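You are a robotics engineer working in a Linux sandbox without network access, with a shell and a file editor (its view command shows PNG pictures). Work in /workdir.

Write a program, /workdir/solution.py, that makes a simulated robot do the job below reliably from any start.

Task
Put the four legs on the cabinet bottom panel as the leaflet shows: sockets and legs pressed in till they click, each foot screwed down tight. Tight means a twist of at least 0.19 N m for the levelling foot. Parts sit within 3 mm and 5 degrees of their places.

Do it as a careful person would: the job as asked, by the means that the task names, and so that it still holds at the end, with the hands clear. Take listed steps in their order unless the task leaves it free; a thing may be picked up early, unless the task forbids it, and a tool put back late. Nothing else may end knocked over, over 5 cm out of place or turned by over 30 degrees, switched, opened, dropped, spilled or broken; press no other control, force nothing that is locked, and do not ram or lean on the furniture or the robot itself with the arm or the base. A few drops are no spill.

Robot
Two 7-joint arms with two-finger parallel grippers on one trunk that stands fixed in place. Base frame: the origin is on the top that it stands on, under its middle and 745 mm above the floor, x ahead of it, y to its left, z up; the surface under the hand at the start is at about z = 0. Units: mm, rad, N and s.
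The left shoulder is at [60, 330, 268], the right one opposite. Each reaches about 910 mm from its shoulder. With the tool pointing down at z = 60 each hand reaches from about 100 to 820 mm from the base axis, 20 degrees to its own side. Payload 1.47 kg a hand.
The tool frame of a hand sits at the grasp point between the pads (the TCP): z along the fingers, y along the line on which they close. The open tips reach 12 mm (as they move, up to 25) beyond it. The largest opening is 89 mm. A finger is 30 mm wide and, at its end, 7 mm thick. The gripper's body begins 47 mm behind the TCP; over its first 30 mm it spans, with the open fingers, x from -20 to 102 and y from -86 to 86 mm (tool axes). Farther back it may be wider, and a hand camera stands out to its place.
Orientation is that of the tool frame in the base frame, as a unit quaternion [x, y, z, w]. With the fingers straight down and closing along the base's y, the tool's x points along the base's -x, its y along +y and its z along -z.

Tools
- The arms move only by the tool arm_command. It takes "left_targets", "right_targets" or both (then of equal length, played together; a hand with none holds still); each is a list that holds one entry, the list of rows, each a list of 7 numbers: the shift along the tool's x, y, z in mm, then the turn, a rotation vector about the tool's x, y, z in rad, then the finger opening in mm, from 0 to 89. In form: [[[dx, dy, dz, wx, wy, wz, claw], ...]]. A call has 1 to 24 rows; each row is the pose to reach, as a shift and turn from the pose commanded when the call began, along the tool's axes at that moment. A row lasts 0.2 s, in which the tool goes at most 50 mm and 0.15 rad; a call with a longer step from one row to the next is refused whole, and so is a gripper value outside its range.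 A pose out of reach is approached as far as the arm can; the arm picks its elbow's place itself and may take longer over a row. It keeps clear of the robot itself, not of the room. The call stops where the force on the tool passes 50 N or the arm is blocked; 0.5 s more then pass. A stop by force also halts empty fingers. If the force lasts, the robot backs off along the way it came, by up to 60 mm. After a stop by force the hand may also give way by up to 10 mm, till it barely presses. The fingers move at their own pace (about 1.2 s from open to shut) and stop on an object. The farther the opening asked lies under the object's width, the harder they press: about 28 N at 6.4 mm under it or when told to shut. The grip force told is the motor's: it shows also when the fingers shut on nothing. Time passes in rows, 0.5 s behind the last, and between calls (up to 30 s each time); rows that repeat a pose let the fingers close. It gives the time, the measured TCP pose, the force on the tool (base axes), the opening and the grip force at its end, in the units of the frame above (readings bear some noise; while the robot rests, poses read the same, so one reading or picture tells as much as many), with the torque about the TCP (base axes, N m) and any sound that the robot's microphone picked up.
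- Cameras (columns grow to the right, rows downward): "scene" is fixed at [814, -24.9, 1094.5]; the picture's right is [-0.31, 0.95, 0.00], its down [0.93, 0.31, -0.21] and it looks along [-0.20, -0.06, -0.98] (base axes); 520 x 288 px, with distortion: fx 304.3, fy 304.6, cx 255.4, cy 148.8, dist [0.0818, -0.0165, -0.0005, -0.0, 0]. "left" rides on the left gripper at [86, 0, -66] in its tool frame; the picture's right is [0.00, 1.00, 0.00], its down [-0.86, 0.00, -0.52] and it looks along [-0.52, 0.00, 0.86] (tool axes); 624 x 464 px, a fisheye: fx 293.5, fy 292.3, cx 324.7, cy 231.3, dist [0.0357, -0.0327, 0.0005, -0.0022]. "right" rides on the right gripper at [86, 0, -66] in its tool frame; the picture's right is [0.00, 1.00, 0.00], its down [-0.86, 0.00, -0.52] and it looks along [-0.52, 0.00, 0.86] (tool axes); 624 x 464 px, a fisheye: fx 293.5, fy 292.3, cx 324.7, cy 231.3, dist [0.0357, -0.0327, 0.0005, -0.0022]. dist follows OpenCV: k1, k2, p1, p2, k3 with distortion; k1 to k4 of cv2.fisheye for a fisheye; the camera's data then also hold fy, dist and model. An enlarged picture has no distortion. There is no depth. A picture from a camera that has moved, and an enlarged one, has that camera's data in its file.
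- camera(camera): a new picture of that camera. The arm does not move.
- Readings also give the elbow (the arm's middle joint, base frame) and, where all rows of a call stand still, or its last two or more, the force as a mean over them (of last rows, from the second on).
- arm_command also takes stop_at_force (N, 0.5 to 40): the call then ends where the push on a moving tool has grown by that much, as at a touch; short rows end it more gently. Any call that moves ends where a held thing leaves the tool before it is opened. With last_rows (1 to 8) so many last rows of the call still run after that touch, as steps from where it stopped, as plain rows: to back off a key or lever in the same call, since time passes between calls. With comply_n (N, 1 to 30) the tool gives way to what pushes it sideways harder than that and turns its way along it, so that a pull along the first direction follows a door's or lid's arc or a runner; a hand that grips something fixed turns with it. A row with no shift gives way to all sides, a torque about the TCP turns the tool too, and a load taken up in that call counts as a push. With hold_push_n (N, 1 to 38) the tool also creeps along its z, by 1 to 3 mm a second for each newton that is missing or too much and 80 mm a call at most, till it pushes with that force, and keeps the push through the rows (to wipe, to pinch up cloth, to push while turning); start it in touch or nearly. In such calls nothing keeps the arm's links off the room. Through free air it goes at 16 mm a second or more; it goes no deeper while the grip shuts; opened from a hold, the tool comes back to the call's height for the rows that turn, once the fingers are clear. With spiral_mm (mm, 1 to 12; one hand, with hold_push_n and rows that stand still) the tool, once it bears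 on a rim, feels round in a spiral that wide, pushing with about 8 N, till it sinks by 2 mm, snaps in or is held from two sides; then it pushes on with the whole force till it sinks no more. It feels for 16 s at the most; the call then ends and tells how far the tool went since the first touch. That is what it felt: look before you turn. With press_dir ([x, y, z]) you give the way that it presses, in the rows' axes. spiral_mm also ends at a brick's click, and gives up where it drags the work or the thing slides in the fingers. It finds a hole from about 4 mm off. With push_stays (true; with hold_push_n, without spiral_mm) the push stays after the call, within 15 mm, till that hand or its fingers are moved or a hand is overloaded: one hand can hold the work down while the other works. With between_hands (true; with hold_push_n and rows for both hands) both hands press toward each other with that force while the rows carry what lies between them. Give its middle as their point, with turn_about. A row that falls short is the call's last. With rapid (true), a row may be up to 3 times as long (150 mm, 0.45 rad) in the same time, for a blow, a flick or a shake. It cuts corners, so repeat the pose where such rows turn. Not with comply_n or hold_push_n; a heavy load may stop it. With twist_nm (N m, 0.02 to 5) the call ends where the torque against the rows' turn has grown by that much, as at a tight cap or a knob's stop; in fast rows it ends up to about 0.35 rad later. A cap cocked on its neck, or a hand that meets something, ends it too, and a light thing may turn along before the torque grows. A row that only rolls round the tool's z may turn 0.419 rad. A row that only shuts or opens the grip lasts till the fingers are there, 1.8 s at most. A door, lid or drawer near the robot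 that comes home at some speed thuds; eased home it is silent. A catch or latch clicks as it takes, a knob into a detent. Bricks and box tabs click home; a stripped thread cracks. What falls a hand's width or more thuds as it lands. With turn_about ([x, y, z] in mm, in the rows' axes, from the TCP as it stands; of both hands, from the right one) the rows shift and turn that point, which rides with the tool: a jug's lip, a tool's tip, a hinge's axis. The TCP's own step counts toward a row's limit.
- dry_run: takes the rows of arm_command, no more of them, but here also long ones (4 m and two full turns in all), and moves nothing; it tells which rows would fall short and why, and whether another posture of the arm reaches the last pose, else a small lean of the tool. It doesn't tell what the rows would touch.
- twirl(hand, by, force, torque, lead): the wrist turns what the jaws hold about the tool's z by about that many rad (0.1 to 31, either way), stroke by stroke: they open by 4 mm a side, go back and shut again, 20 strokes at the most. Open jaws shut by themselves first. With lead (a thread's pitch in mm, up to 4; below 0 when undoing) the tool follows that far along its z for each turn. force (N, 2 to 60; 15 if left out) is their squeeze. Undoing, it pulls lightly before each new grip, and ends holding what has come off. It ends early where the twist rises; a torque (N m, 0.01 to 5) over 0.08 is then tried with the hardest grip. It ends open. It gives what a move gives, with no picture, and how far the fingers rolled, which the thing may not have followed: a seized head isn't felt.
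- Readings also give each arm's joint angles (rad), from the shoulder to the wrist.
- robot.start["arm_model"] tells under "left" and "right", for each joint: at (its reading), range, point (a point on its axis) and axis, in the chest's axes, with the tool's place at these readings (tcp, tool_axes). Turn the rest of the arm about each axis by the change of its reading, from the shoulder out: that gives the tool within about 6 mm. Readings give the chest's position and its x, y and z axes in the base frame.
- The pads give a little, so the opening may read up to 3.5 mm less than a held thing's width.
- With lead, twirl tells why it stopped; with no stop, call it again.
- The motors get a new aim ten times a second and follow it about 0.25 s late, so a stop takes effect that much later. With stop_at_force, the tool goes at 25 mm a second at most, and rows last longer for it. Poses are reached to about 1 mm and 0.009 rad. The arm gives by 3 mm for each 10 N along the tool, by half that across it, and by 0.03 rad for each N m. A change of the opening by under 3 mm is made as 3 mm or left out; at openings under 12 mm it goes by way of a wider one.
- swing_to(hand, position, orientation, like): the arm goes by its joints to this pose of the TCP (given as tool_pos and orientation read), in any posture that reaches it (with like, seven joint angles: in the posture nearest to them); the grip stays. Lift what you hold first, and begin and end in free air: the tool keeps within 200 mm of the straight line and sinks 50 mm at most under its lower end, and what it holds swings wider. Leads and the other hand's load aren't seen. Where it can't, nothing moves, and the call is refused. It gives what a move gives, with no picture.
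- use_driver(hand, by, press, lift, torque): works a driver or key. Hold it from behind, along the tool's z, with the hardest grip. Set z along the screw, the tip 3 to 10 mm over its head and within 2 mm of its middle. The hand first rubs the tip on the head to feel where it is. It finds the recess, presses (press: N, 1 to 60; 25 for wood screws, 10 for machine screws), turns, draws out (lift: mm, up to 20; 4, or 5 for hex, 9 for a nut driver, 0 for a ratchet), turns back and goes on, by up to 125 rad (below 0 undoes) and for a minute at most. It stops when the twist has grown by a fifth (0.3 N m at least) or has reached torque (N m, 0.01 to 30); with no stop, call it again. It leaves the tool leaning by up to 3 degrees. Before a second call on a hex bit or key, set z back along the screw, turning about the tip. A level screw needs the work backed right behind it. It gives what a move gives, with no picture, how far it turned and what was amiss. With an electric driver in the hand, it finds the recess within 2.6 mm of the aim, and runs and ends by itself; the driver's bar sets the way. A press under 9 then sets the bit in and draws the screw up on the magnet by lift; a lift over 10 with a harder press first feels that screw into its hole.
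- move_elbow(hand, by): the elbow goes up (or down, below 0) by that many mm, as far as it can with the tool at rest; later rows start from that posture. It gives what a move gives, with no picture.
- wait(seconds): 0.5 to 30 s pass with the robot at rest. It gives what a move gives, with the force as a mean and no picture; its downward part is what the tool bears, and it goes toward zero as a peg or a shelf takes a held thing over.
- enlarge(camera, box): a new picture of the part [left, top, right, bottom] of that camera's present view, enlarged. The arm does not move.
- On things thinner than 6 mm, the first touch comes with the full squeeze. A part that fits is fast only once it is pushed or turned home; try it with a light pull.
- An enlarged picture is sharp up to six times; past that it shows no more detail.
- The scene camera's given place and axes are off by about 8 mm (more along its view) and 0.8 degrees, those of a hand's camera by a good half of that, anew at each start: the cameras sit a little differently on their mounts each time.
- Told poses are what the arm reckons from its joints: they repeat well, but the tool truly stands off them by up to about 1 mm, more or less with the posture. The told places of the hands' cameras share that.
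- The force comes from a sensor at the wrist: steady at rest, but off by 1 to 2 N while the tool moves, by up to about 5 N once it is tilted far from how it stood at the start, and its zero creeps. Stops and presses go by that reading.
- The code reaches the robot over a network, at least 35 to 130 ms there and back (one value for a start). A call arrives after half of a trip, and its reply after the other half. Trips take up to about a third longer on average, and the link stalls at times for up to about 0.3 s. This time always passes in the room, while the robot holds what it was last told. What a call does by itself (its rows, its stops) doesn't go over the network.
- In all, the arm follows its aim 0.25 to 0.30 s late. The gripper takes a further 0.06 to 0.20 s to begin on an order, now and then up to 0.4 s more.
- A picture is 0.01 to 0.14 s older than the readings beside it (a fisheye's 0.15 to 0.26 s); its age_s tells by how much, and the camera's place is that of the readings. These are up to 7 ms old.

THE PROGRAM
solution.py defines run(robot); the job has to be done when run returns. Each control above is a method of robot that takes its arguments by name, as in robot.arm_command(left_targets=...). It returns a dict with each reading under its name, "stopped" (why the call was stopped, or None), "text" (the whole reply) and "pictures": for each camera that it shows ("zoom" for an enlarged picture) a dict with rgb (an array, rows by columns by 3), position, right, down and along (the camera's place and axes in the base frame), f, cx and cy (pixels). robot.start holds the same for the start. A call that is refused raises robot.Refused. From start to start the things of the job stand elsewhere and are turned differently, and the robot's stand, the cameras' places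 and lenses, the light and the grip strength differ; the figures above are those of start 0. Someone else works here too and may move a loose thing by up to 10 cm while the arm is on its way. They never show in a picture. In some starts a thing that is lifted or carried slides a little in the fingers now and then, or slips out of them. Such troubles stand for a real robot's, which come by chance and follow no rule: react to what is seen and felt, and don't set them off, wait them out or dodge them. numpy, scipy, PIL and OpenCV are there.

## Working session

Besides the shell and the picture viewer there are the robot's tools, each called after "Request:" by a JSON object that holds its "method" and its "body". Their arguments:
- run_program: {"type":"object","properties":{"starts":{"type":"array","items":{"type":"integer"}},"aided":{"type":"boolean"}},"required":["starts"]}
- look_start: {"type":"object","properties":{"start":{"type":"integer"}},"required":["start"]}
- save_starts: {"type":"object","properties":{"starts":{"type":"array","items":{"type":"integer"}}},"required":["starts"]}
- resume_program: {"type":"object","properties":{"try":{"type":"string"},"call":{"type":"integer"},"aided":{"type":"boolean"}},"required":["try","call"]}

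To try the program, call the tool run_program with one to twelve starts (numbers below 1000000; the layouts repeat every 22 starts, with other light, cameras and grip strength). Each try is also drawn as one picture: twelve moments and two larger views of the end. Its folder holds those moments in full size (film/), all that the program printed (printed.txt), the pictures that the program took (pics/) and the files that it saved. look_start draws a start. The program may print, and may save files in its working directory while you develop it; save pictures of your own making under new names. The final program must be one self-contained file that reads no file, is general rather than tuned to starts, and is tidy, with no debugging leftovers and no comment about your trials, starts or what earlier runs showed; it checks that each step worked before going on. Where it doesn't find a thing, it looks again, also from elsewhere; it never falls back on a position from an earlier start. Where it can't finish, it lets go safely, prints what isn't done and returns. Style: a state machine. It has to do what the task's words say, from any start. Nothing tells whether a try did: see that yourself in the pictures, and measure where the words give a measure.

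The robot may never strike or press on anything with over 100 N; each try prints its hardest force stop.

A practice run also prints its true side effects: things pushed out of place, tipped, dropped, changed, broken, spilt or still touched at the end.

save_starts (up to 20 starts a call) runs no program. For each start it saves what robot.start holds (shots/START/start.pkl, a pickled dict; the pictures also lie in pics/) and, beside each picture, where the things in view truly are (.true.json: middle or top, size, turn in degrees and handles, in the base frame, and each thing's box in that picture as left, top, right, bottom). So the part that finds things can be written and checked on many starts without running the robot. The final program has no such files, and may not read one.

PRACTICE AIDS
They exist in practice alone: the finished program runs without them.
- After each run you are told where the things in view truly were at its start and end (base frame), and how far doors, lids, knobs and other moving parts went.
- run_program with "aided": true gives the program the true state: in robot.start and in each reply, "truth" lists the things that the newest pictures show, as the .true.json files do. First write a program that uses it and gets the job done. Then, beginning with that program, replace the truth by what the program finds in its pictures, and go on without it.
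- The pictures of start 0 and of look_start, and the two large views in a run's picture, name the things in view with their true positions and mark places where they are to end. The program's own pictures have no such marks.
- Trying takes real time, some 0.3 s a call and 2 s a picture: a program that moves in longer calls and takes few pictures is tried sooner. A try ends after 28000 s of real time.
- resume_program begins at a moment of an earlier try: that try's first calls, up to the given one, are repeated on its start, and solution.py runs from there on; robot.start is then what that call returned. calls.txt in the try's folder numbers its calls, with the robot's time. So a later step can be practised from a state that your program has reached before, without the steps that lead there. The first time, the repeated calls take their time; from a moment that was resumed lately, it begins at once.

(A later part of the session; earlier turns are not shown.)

```bash
cd /workdir; sed -n '1,400p' runs/032_start25/log.txt | cut -c1-260 | sed -n '1,135p'
```

```text
CALIBRATE the far left socket
  #1 2.2 l n8 [ 0.    0.    0.    0.    0.   -3.14 89.  ]  -> [369.8, 127.7, 323.7] tilt[-2  0] F[-0.2, -0.1, -0.3] T[0.02, -0.02, 0.01] g89.0 j7 0.57  
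  #2 4.1 l n6 [ 116.13 -146.61   23.47    0.      0.      0.01   89.  ]  -> [486.4, 275.1, 300.6] tilt[ 2 -2] F[0.0, -0.1, -0.1] T[0.03, 0.01, 0.0] g89.0 j7 0.15  
  #3 6.5 r n8 [ 0.    0.    0.    0.    0.    3.14 89.  ]  -> [415.1, -205.0, 320.6] tilt[ 0 -4] F[0.4, -0.1, -0.1] T[0.02, 0.05, 0.0] g89.0 j7 0.46  
  #4 8.5 r n7 [ 70.78 219.63  21.48   0.     0.     0.    89.  ]  -> [486.2, -425.6, 299.3] tilt[-2 -4] F[0.0, 0.0, 0.1] T[0.0, -0.01, -0.01] g89.0 j7 -0.09  
  #5 10.9 l n9 [  0.92 290.1    1.18   0.     0.    -0.01  89.  ]  -> [485.1, -16.0, 298.8] tilt[0 2] F[0.0, 0.0, -0.3] T[0.0, 0.01, 0.0] g89.0 j7 0.69  
  #6 look 0 left 
     boards [(array([482.24, -72.9 ,  22.03,  -0.01]), 1.0), (array([ 480.57, -218.96,   22.11,   -0.01]), 0.44), (array([484.2 ,  68.98,  22.14,  -0.01]), 0.43)]
  #7 13.6 l n4 [ -1.74 -42.88  98.89   0.     0.     0.    89.  ]  -> [483.2, 27.0, 200.6] tilt[0 0] F[0.1, -0.2, -0.1] T[0.04, 0.02, 0.01] g89.0 j7 0.63  
  #8 look 1 left 
  #9 14.8 l n3 [  1.52 -70.08   0.6    0.     0.     0.    89.  ]  -> [484.6, 97.6, 200.0] tilt[2 0] F[0.0, -0.1, -0.3] T[0.03, 0.0, 0.0] g89.0 j7 0.51  
  #10 16.0 l n3 [-0.31  0.52 70.    0.    0.    0.   89.  ]  -> [485.0, 97.5, 129.7] tilt[0 2] F[-0.4, 0.1, 0.1] T[-0.01, -0.06, 0.01] g89.0 j7 0.51  
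  #11 look 2 left 
  #12 17.7 l n5 [  -0.57    0.15 -130.3     0.      0.      0.     89.  ]  -> [484.2, 97.4, 260.4] tilt[2 0] F[0.2, 0.0, -0.3] T[0.0, 0.03, 0.01] g89.0 j7 0.51  
  #13 19.3 l n5 [ 0.    0.    0.    0.    0.   -1.84 89.  ]  -> [484.4, 97.0, 259.9] tilt[-2  1] F[0.1, 0.3, -0.1] T[-0.03, 0.01, 0.01] g89.0 j7 2.35  
  #14 20.3 l n2 [ 0.  0.  0.  0.  0.  0. 89.]  -> [484.4, 96.9, 259.9] tilt[0 3] F[0.1, 0.1, 0.0] T[-0.01, 0.02, 0.0] g89.0 j7 2.35  
  #15 look 3 left 
  #16 21.8 l n4 [ 0.    0.    0.    0.    0.    1.56 89.  ]  -> [484.3, 96.9, 260.4] tilt[0 2] F[0.1, 0.2, -0.2] T[-0.02, 0.01, 0.01] g89.0 j7 0.78  
  #17 22.8 l n2 [ 0.  0.  0.  0.  0.  0. 89.]  -> [484.2, 96.9, 260.3] tilt[0 2] F[0.0, 0.0, -0.3] T[0.01, 0.0, 0.01] g89.0 j7 0.79  
  #18 look 4 left 
  #19 24.5 l n4 [ 0.    0.    0.    0.    0.    1.57 89.  ]  -> [484.0, 96.7, 260.3] tilt[3 0] F[0.0, -0.1, -0.1] T[0.02, 0.0, 0.01] g89.0 j7 -0.79  
  #20 25.5 l n2 [ 0.  0.  0.  0.  0.  0. 89.]  -> [484.0, 96.6, 260.3] tilt[3 0] F[0.0, 0.1, -0.2] T[0.0, 0.0, 0.0] g89.0 j7 -0.79  
  #21 look 5 left 
  #22 27.0 l n4 [ 0.    0.    0.    0.    0.    1.56 89.  ]  -> [484.1, 96.7, 260.2] tilt[ 1 -4] F[0.2, 0.1, 0.0] T[-0.01, 0.02, 0.0] g89.0 j7 -2.36  
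  #23 28.0 l n2 [ 0.  0.  0.  0.  0.  0. 89.]  -> [484.0, 96.8, 260.2] tilt[ 0 -2] F[0.1, 0.2, -0.1] T[-0.02, 0.01, 0.01] g89.0 j7 -2.35  
  #24 look 6 left 
  #25 30.2 l n8 [ 0.    0.    0.    0.    0.   -2.85 89.  ]  -> [483.8, 96.9, 260.5] tilt[-2  4] F[0.0, 0.2, 0.3] T[-0.02, 0.0, 0.0] g89.0 j7 0.51  
     calibrate (array([ 0.58, -4.6 ,  1.53]), array([ -1.14,   9.6 , -10.98]), array([485.84, -74.97,  18.  ,   0.  ,   0.  ,   0.  ]))
  #26 32.4 l n1 [ -0.08  -0.16 -39.5    0.     0.     0.    89.  ]  -> [483.3, 97.3, 299.6] tilt[0 2] F[-0.2, 0.4, -0.5] T[-0.04, -0.02, 0.01] g89.0 j7 0.50  
  #27 34.2 l n6 [   1.34 -177.73   -0.04    0.      0.      0.     89.  ]  -> [485.1, 274.4, 299.9] tilt[-2  2] F[0.0, -0.1, -0.2] T[0.02, 0.0, 0.01] g89.0 j7 0.14  
  #28 36.7 r n9 [  -1.78 -290.59   -1.86    0.      0.      0.     89.  ]  -> [483.7, -133.8, 300.5] tilt[-2 -4] F[0.4, -0.1, -0.2] T[0.01, 0.05, 0.0] g89.0 j7 0.45  
  #29 look 7 right 
     boards [(array([485.09, -78.27,  21.55,   0.  ]), 1.0), (array([484.98,  67.99,  21.59,   0.  ]), 0.49), (array([ 485.43, -222.03,   21.53,    0.  ]), 0.47)]
  #30 39.4 r n4 [  1.77  44.06 100.67   0.     0.     0.    89.  ]  -> [486.1, -179.6, 199.7] tilt[-2 -4] F[0.3, -0.4, 0.3] T[0.05, 0.04, 0.0] g89.0 j7 0.35  
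  #31 look 8 right 
  #32 40.6 r n3 [-0.72 68.67 -0.02  0.    0.    0.   89.  ]  -> [484.6, -247.7, 199.9] tilt[-2 -4] F[0.2, 0.0, -0.1] T[0.01, 0.04, -0.01] g89.0 j7 0.24  
  #33 41.8 r n3 [ 0.79  0.29 69.9   0.    0.    0.   89.  ]  -> [485.8, -248.6, 130.4] tilt[-2 -4] F[0.1, -0.1, 0.3] T[0.02, 0.02, 0.0] g89.0 j7 0.18  
  #34 look 9 right 
  #35 43.5 r n5 [  -0.81    0.19 -129.6     0.      0.      0.     89.  ]  -> [485.2, -248.2, 260.0] tilt[ 0 -4] F[0.2, -0.2, -0.3] T[0.02, 0.04, 0.0] g89.0 j7 0.27  
  #36 45.5 r n7 [ 0.    0.    0.    0.    0.   -2.62 89.  ]  -> [485.4, -248.2, 260.4] tilt[1 2] F[0.3, -0.3, 0.1] T[0.03, 0.03, 0.0] g89.0 j7 -2.31  
  #37 46.5 r n2 [ 0.  0.  0.  0.  0.  0. 89.]  -> [485.4, -248.4, 260.2] tilt[1 2] F[0.2, -0.1, 0.0] T[0.02, 0.03, -0.01] g89.0 j7 -2.31  
  #38 look 10 right 
  #39 48.1 r n4 [ 0.    0.    0.    0.    0.    1.53 89.  ]  -> [485.5, -248.3, 260.0] tilt[ 2 -3] F[0.4, -0.2, 0.1] T[0.03, 0.06, 0.0] g89.0 j7 -0.81  
  #40 49.1 r n2 [ 0.  0.  0.  0.  0.  0. 89.]  -> [485.5, -248.2, 260.3] tilt[ 2 -3] F[0.3, -0.2, 0.1] T[0.02, 0.05, 0.0] g89.0 j7 -0.82  
  #41 look 11 right 
  #42 50.8 r n5 [ 0.   0.   0.   0.   0.   1.6 89. ]  -> [485.5, -248.0, 260.0] tilt[-1 -4] F[0.2, -0.2, 0.2] T[0.02, 0.02, -0.01] g89.0 j7 0.77  
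  #43 51.8 r n2 [ 0.  0.  0.  0.  0.  0. 89.]  -> [485.6, -248.2, 260.0] tilt[-3 -3] F[0.2, -0.2, 0.0] T[0.03, 0.02, 0.0] g89.0 j7 0.77  
  #44 look 12 right 
  #45 53.3 r n4 [ 0.    0.    0.    0.    0.    1.58 89.  ]  -> [485.5, -248.0, 260.0] tilt[-2 -1] F[-0.1, -0.5, 0.2] T[0.06, -0.01, 0.01] g89.0 j7 2.33  
  #46 54.3 r n2 [ 0.  0.  0.  0.  0.  0. 89.]  -> [485.5, -248.1, 259.9] tilt[-2 -1] F[0.0, -0.3, 0.1] T[0.04, 0.01, 0.0] g89.0 j7 2.33  
  #47 look 13 right 
  #48 56.1 r n6 [ 0.    0.    0.    0.    0.   -2.09 89.  ]  -> [485.5, -248.3, 259.8] tilt[ 0 -4] F[0.3, -0.4, 0.0] T[0.06, 0.04, -0.01] g89.0 j7 0.26  
     calibrate (array([-0.69, -2.96,  2.82]), array([-2.88, -3.97,  4.76]), array([485.5 , -76.08,  18.  ,  -0.01,   0.  ,   0.  ]))
  #49 58.4 r n2 [  0.     0.16 -40.2    0.     0.     0.    89.  ]  -> [484.5, -248.2, 299.8] tilt[ 0 -4] F[0.0, -0.1, -0.3] T[0.02, 0.01, 0.0] g89.0 j7 0.27  
  #50 60.2 r n6 [  1.57 177.87   0.51   0.     0.    -0.01  89.  ]  -> [485.7, -425.7, 299.8] tilt[ 0 -2] F[0.2, 0.0, -0.2] T[0.0, 0.04, 0.0] g89.0 j7 -0.11  
PLAN the far left socket
FIND the far left socket
  #51 look 14 left [('leg holder', [485.0, 275.0, 11.0], 90.0, 0)]
     boards [(array([485.63, 275.14,  22.3 ,   0.  ]), 0.92), (array([625.84, 275.51,  22.65,   0.  ]), 0.5), (array([307.79, 274.56,  22.75,   0.  ]), 0.27)]
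  #52 62.9 l n5 [95.9  45.09 99.62  0.    0.    0.   76.  ]  -> [581.3, 229.1, 200.3] tilt[-2  4] F[-0.1, -0.1, 0.1] T[0.02, -0.02, 0.01] g76.2 j7 0.18  
  #53 64.1 l n3 [-0.44  0.09 75.3   0.    0.   -0.01 76.  ]  -> [580.9, 229.3, 124.9] tilt[-2  6] F[0.1, 0.1, -0.1] T[-0.02, 0.0, 0.01] g76.2 j7 0.17  
  #54 look 15 left [('leg socket', [580.0, 229.0, 31.0], 90.0, 0)]
     locate ['SOCKET'] [580.28 228.49  50.  ] [-0.04  0.    0.  ] moved [-0.43 -0.83  0.  ] share 0.64
GRIP the far left socket
  #55 65.5 l n3 [-0.54  1.05 40.9  -0.01  0.    0.01 76.  ]  -> [580.9, 228.8, 84.4] tilt[ 2 -4] F[0.1, -0.1, 0.0] T[0.03, 0.0, 0.0] g76.2 j7 0.15  
  #56 67.7 l n8 [-0.06 -0.13 31.4   0.    0.    0.   76.  ] {'stop_at_force': 6} -> [579.8, 228.5, 52.6] tilt[ 2 -4] F[0.2, 0.0, -0.1] T[0.01, 0.02, 0.01] g76.2 j7 0.14  
  #57 look 16 left [('leg socket', [580.0, 229.0, 31.0], 90.0, 0)]
     locate ['SOCKET'] [580.33 228.48  50.  ] [-0.04  0.    0.  ] moved [ 0.04 -0.01  0.  ] share 0.56
  #58 70.1 l n2 [0. 0. 0. 0. 0. 0. 0.]  -> [580.0, 228.2, 52.6] tilt[ 2 -2] F[0.2, -0.1, 0.0] T[0.05, 0.03, 0.0] g42.9 j7 0.15  
  #59 look 17 left [('leg socket', [580.0, 228.0, 31.0], 90.0, 0)]
  #60 71.4 l n3 [  0.06   0.06 -30.     0.     0.     0.     0.  ]  -> [580.4, 228.1, 82.5] tilt[ 2 -4] F[0.1, 0.0, -0.4] T[0.0, 0.01, 0.01] g42.9 j7 0.15  
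AIM the far left socket
  #61 72.6 l n3 [  0.18   0.35 -87.5    0.     0.     0.     0.  ]  -> [580.3, 229.1, 170.4] tilt[ 0 -2] F[0.0, 0.0, -0.6] T[0.0, 0.01, 0.01] g42.9 j7 0.17  
  #62 74.2 l n5 [-14.61 133.91   0.67   0.     0.     0.     0.  ]  -> [565.8, 94.1, 170.6] tilt[ 2 -4] F[0.1, -0.1, -0.3] T[0.02, 0.01, 0.0] g42.9 j7 0.43  
  #63 75.3 l n3 [-0.47 -1.28 40.59  0.    0.    0.    0.  ]  -> [564.7, 95.7, 129.5] tilt[ 2 -4] F[0.2, 0.2, -0.1] T[-0.02, 0.03, 0.01] g42.9 j7 0.43  
  #64 look 18 left [('leg socket', [565.0, 96.0, 108.0], 90.0, 0)]
     locate ['HOLE_PAIR'] [565.32  94.97  18.  ] [0.14 0.   0.  ] moved [-0.1  -0.25  0.  ] share 1.00
  #65 76.6 l n3 [ 0.21  0.47 62.9   0.    0.    0.    0.  ]  -> [565.3, 94.7, 66.4] tilt[ 2 -4] F[0.2, -0.1, -0.5] T[0.03, 0.03, 0.01] g42.9 j7 0.43  
  #66 look 19 left [('leg socket', [565.0, 95.0, 44.0], 90.0, 0)]
PRESS_SOCKET the far left socket
  #67 78.8 l n10 [-0.04 -0.08 19.8   0.    0.    0.    0.  ] {'stop_at_force': 4} -> [565.0, 94.7, 57.1] tilt[ 2 -4] F[0.6, -0.2, -0.5] T[-0.01, 0.03, 0.01] g42.9 j7 0.43 stopped in row 7 (left hand): the force on the tool changed by as much as was asked; the 
  #68 96.0 l n8 [0. 0. 0. 0. 0. 0. 0.] {'hold_push_n': 30, 'spiral_mm': 3} -> [562.6, 92.1, 50.6] tilt[  2 -20] F[-4.1, -6.2, 6.7] T[-0.12, 0.14, -0.42] g42.9 j7 0.43  
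SETBACK it didn't click
RECOVER the far left socket
  #69 97.4 l n4 [  0.16   1.59 -79.38   0.     0.     0.     0.  ]  -> [564.3, 97.8, 125.1] tilt[ 0 -2] F[-0.2, 0.1, -0.6] T[0.0, -0.02, 0.0] g42.9 j7 0.44  
AIM the far left socket
  #70 98.3 l n2 [ 0.99  2.85 -4.89  0.    0.    0.01  0.  ]  -> [565.4, 95.0, 129.9] tilt[ 0 -2] F[-0.1, 0.0, -0.4] T[0.0, -0.02, 0.0] g42.9 j7 0.44  
  #71 look 20 left [('leg socket', [564.0, 95.0, 109.0], 91.0, 1)]
     locate ['HOLE_PAIR'] [560.79 100.22  18.  ] [1.27 0.   0.  ] moved [-4.53  5.25  0.  ] share 1.00
  #72 99.6 l n3 [-4.88 -5.36 63.29  0.    0.   -0.02  0.  ]  -> [559.5, 100.4, 66.2] tilt[ 2 -6] F[-0.1, -0.1, -0.4] T[0.02, -0.01, 0.01] g42.9 j7 0.45  
  #73 100.6 l n2 [ 1.01  0.2  -0.4   0.    0.    0.    0.  ]  -> [561.2, 100.1, 66.4] tilt[ 2 -6] F[-0.2, -0.1, -0.3] T[0.01, -0.04, 0.01] g42.9 j7 0.44  
  #74 101.6 l n2 [-0.69 -0.13 -0.2   0.    0.    0.    0.  ]  -> [559.8, 100.1, 67.4] tilt[ 2 -6] F[0.0, 0.2, -0.6] T[-0.03, -0.01, 0.0] g42.9 j7 0.45  
  #75 102.6 l n2 [ 0.71 -0.11  0.8   0.    0.    0.    0.  ]  -> [561.1, 100.3, 66.0] tilt[ 2 -6] F[0.2, -0.1, -0.3] T[0.02, 0.04, 0.01] g42.9 j7 0.44  
  #76 look 21 left [('leg socket', [560.0, 100.0, 45.0], 92.0, 1)]
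PRESS_SOCKET the far left socket
  #77 104.7 l n10 [-0.04 -0.12 19.4   0.    0.    0.    0.  ] {'stop_at_force': 4} -> [561.8, 100.0, 57.2] tilt[ 2 -6] F[0.0, 0.1, 0.0] T[0.02, -0.01, -0.1] g42.9 j7 0.44 stopped in row 7 (left hand): the force on the tool changed by as much as was asked; the 
  #78 109.2 l n8 [0. 0. 0. 0. 0. 0. 0.] {'hold_push_n': 30, 'spiral_mm': 3} -> [561.3, 100.2, 47.1] tilt[-8  0] F[-2.2, 0.8, 1.0] T[0.12, -0.19, 0.04] g42.9 j7 0.44 stopped in row 8 (left hand): it sank and bears again, or is held from two sides; the commanded
  #79 110.6 l n2 [ 0.   0.   0.   0.   0.   0.  62.8]  -> [561.6, 100.1, 47.4] tilt[-12  -2] F[0.1, -0.1, -0.1] T[0.03, 0.01, 0.01] g62.7 j7 0.43  
VERIFY the far left socket
  #80 111.8 l n3 [ -0.7    0.11 -58.6    0.     0.     0.    62.8 ]  -> [561.2, 99.5, 105.3] tilt[-12  -2] F[0.1, -0.3, -0.2] T[0.05, 0.02, 0.0] g62.7 j7 0.44  
  #81 112.8 l n2 [ -0.59  -0.7  -15.7    0.     0.01  -0.01  62.8 ]  -> [561.7, 100.4, 121.1] tilt[-4  0] F[0.0, -0.3, 0.1] T[0.05, -0.01, 0.01] g62.7 j7 0.45  
  #82 look 22 left [('leg socket', [560.0, 100.0, 27.0], 91.0, 0)]
     locate ['SOCKET'] [559.84 100.02  46.  ] [1.27 0.   0.  ] moved [-0.95 -0.2   0.  ] share 0.60
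PLAN the far left socket
FIND the near left socket
  #83 113.9 l n2 [ -0.32  -0.   -78.9    0.     0.     0.    76.  ]  -> [560.5, 100.8, 199.4] tilt[-2  0] F[0.0, 0.0, -0.3] T[0.02, 0.01, 0.0] g76.2 j7 0.45  
  #84 116.1 l n7 [  24.45 -220.07   -0.64    0.      0.      0.02   76.  ]  -> [580.9, 321.2, 200.5] tilt[-2 -2] F[0.1, -0.3, -0.1] T[0.05, 0.02, 0.0] g76.2 j7 0.00  
  #85 117.3 l n3 [-0.2  -0.27 75.5   0.    0.    0.   76.  ]  -> [580.4, 321.6, 124.9] tilt[-2 -2] F[0.1, -0.1, 0.0] T[0.02, 0.01, 0.01] g76.2 j7 -0.01  
  #86 look 23 left [('leg socket', [580.0, 321.0, 31.0], 90.0, 0)]
     locate ['SOCKET'] [580.2 320.6  50. ] [0.51 0.   0.  ] moved [-0.35 -0.72  0.  ] share 0.57
GRIP the near left socket
  #87 118.6 l n3 [-0.13  0.92 40.9   0.    0.    0.   76.  ]  -> [579.9, 321.3, 84.2] tilt[-2 -2] F[0.2, -0.3, -0.2] T[0.05, 0.03, 0.01] g76.2 j7 -0.02  
  #88 120.7 l n8 [ 0.06 -0.06 31.2   0.    0.    0.   76.  ] {'stop_at_force': 6} -> [580.4, 320.5, 52.8] tilt[-2 -2] F[-0.1, -0.3, -0.2] T[0.06, -0.03, 0.01] g76.2 j7 -0.03  
  #89 look 24 left [('leg socket', [580.0, 321.0, 31.0], 90.0, 0)]
     locate ['SOCKET'] [580.06 320.32  50.  ] [0.51 0.   0.  ] moved [-0.13 -0.28  0.  ] share 0.57
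  #90 122.6 l n2 [0. 0. 0. 0. 0. 0. 0.]  -> [580.6, 320.4, 53.2] tilt[0 0] F[-0.1, 0.0, 0.0] T[0.01, -0.02, 0.01] g42.9 j7 -0.03  
  #91 look 25 left [('leg socket', [580.0, 320.0, 31.0], 90.0, 0)]
  #92 124.1 l n4 [  0.   0. -30.   0.   0.   0.   0.]  -> [580.5, 320.5, 83.4] tilt[ 0 -2] F[0.0, 0.1, -0.5] T[-0.01, -0.01, 0.0] g42.9 j7 -0.02  
AIM the near left socket
  #93 125.5 l n3 [ -0.     0.17 -86.6    0.     0.     0.     0.  ]  -> [580.3, 320.3, 169.7] tilt[-2  0] F[0.1, -0.1, -0.3] T[0.03, 0.02, 0.01] g42.9 j7 -0.00  
  #94 127.8 l n9 [-180.83  219.39    0.06    0.      0.      0.      0.  ]  -> [400.6, 100.3, 170.1] tilt[0 0] F[0.1, 0.0, -0.7] T[0.0, 0.0, 0.01] g42.9 j7 0.58  
  #95 129.0 l n3 [ 0.19  0.47 40.1   0.    0.    0.    0.  ]  -> [401.0, 99.4, 129.4] tilt[0 0] F[0.2, -0.2, -0.4] T[0.04, 0.02, 0.0] g42.9 j7 0.59  
  #96 look 26 left [('leg socket', [400.0, 99.0, 107.0], 90.0, 0)]
     locate ['HOLE_PAIR'] [400.59  97.68  18.  ] [1.08 0.   0.  ] moved [-0.21 -2.15  0.  ] share 1.00
  #97 130.3 l n3 [-0.02  1.71 62.2   0.    0.   -0.01  0.  ]  -> [400.6, 98.1, 67.3] tilt[-6  2] F[0.1, -0.2, -0.5] T[0.04, 0.0, 0.0] g42.9 j7 0.63  
  #98 look 27 left [('leg socket', [400.0, 98.0, 45.0], 90.0, 0)]
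PRESS_SOCKET the near left socket
  #99 132.6 l n11 [ 0.12  0.04 20.1   0.    0.    0.    0.  ] {'stop_at_force': 4} -> [400.6, 97.7, 57.6] tilt[-6  2] F[0.0, -0.7, -0.8] T[0.02, 0.0, 0.13] g42.9 j7 0.64 stopped in row 8 (left hand): the force on the tool changed by as much as was asked; the c
  #100 136.6 l n8 [0. 0. 0. 0. 0. 0. 0.] {'hold_push_n': 30, 'spiral_mm': 3} -> [399.9, 97.4, 47.0] tilt[-8  2] F[-2.2, 0.6, 1.0] T[-0.11, -0.02, -0.03] g42.9 j7 0.64 stopped in row 8 (left hand): it sank and bears again, or is held from two sides; the command
  #101 138.1 l n2 [ 0.   0.   0.   0.   0.   0.  62.8]  -> [400.8, 97.7, 47.0] tilt[-8  2] F[0.3, -0.2, -0.1] T[0.03, 0.03, 0.01] g62.7 j7 0.64  
VERIFY the near left socket
  #102 139.3 l n3 [ -0.47  -0.12 -59.     0.     0.     0.    62.8 ]  -> [400.6, 97.4, 106.3] tilt[-6  0] F[0.2, 0.0, -0.2] T[-0.01, 0.03, 0.01] g62.7 j7 0.61  
  #103 140.3 l n2 [ -0.1   -0.28 -14.7    0.     0.01  -0.01  62.8 ]  -> [400.6, 98.0, 120.2] tilt[-6  2] F[0.2, 0.2, -0.3] T[-0.03, 0.02, 0.01] g62.7 j7 0.61  
  #104 look 28 left [('leg socket', [399.0, 97.0, 27.0], 91.0, 0)]
     locate ['SOCKET'] [399.43  97.41  46.  ] [1.08 0.   0.  ] moved [-1.15 -0.27  0.  ] share 0.61
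```

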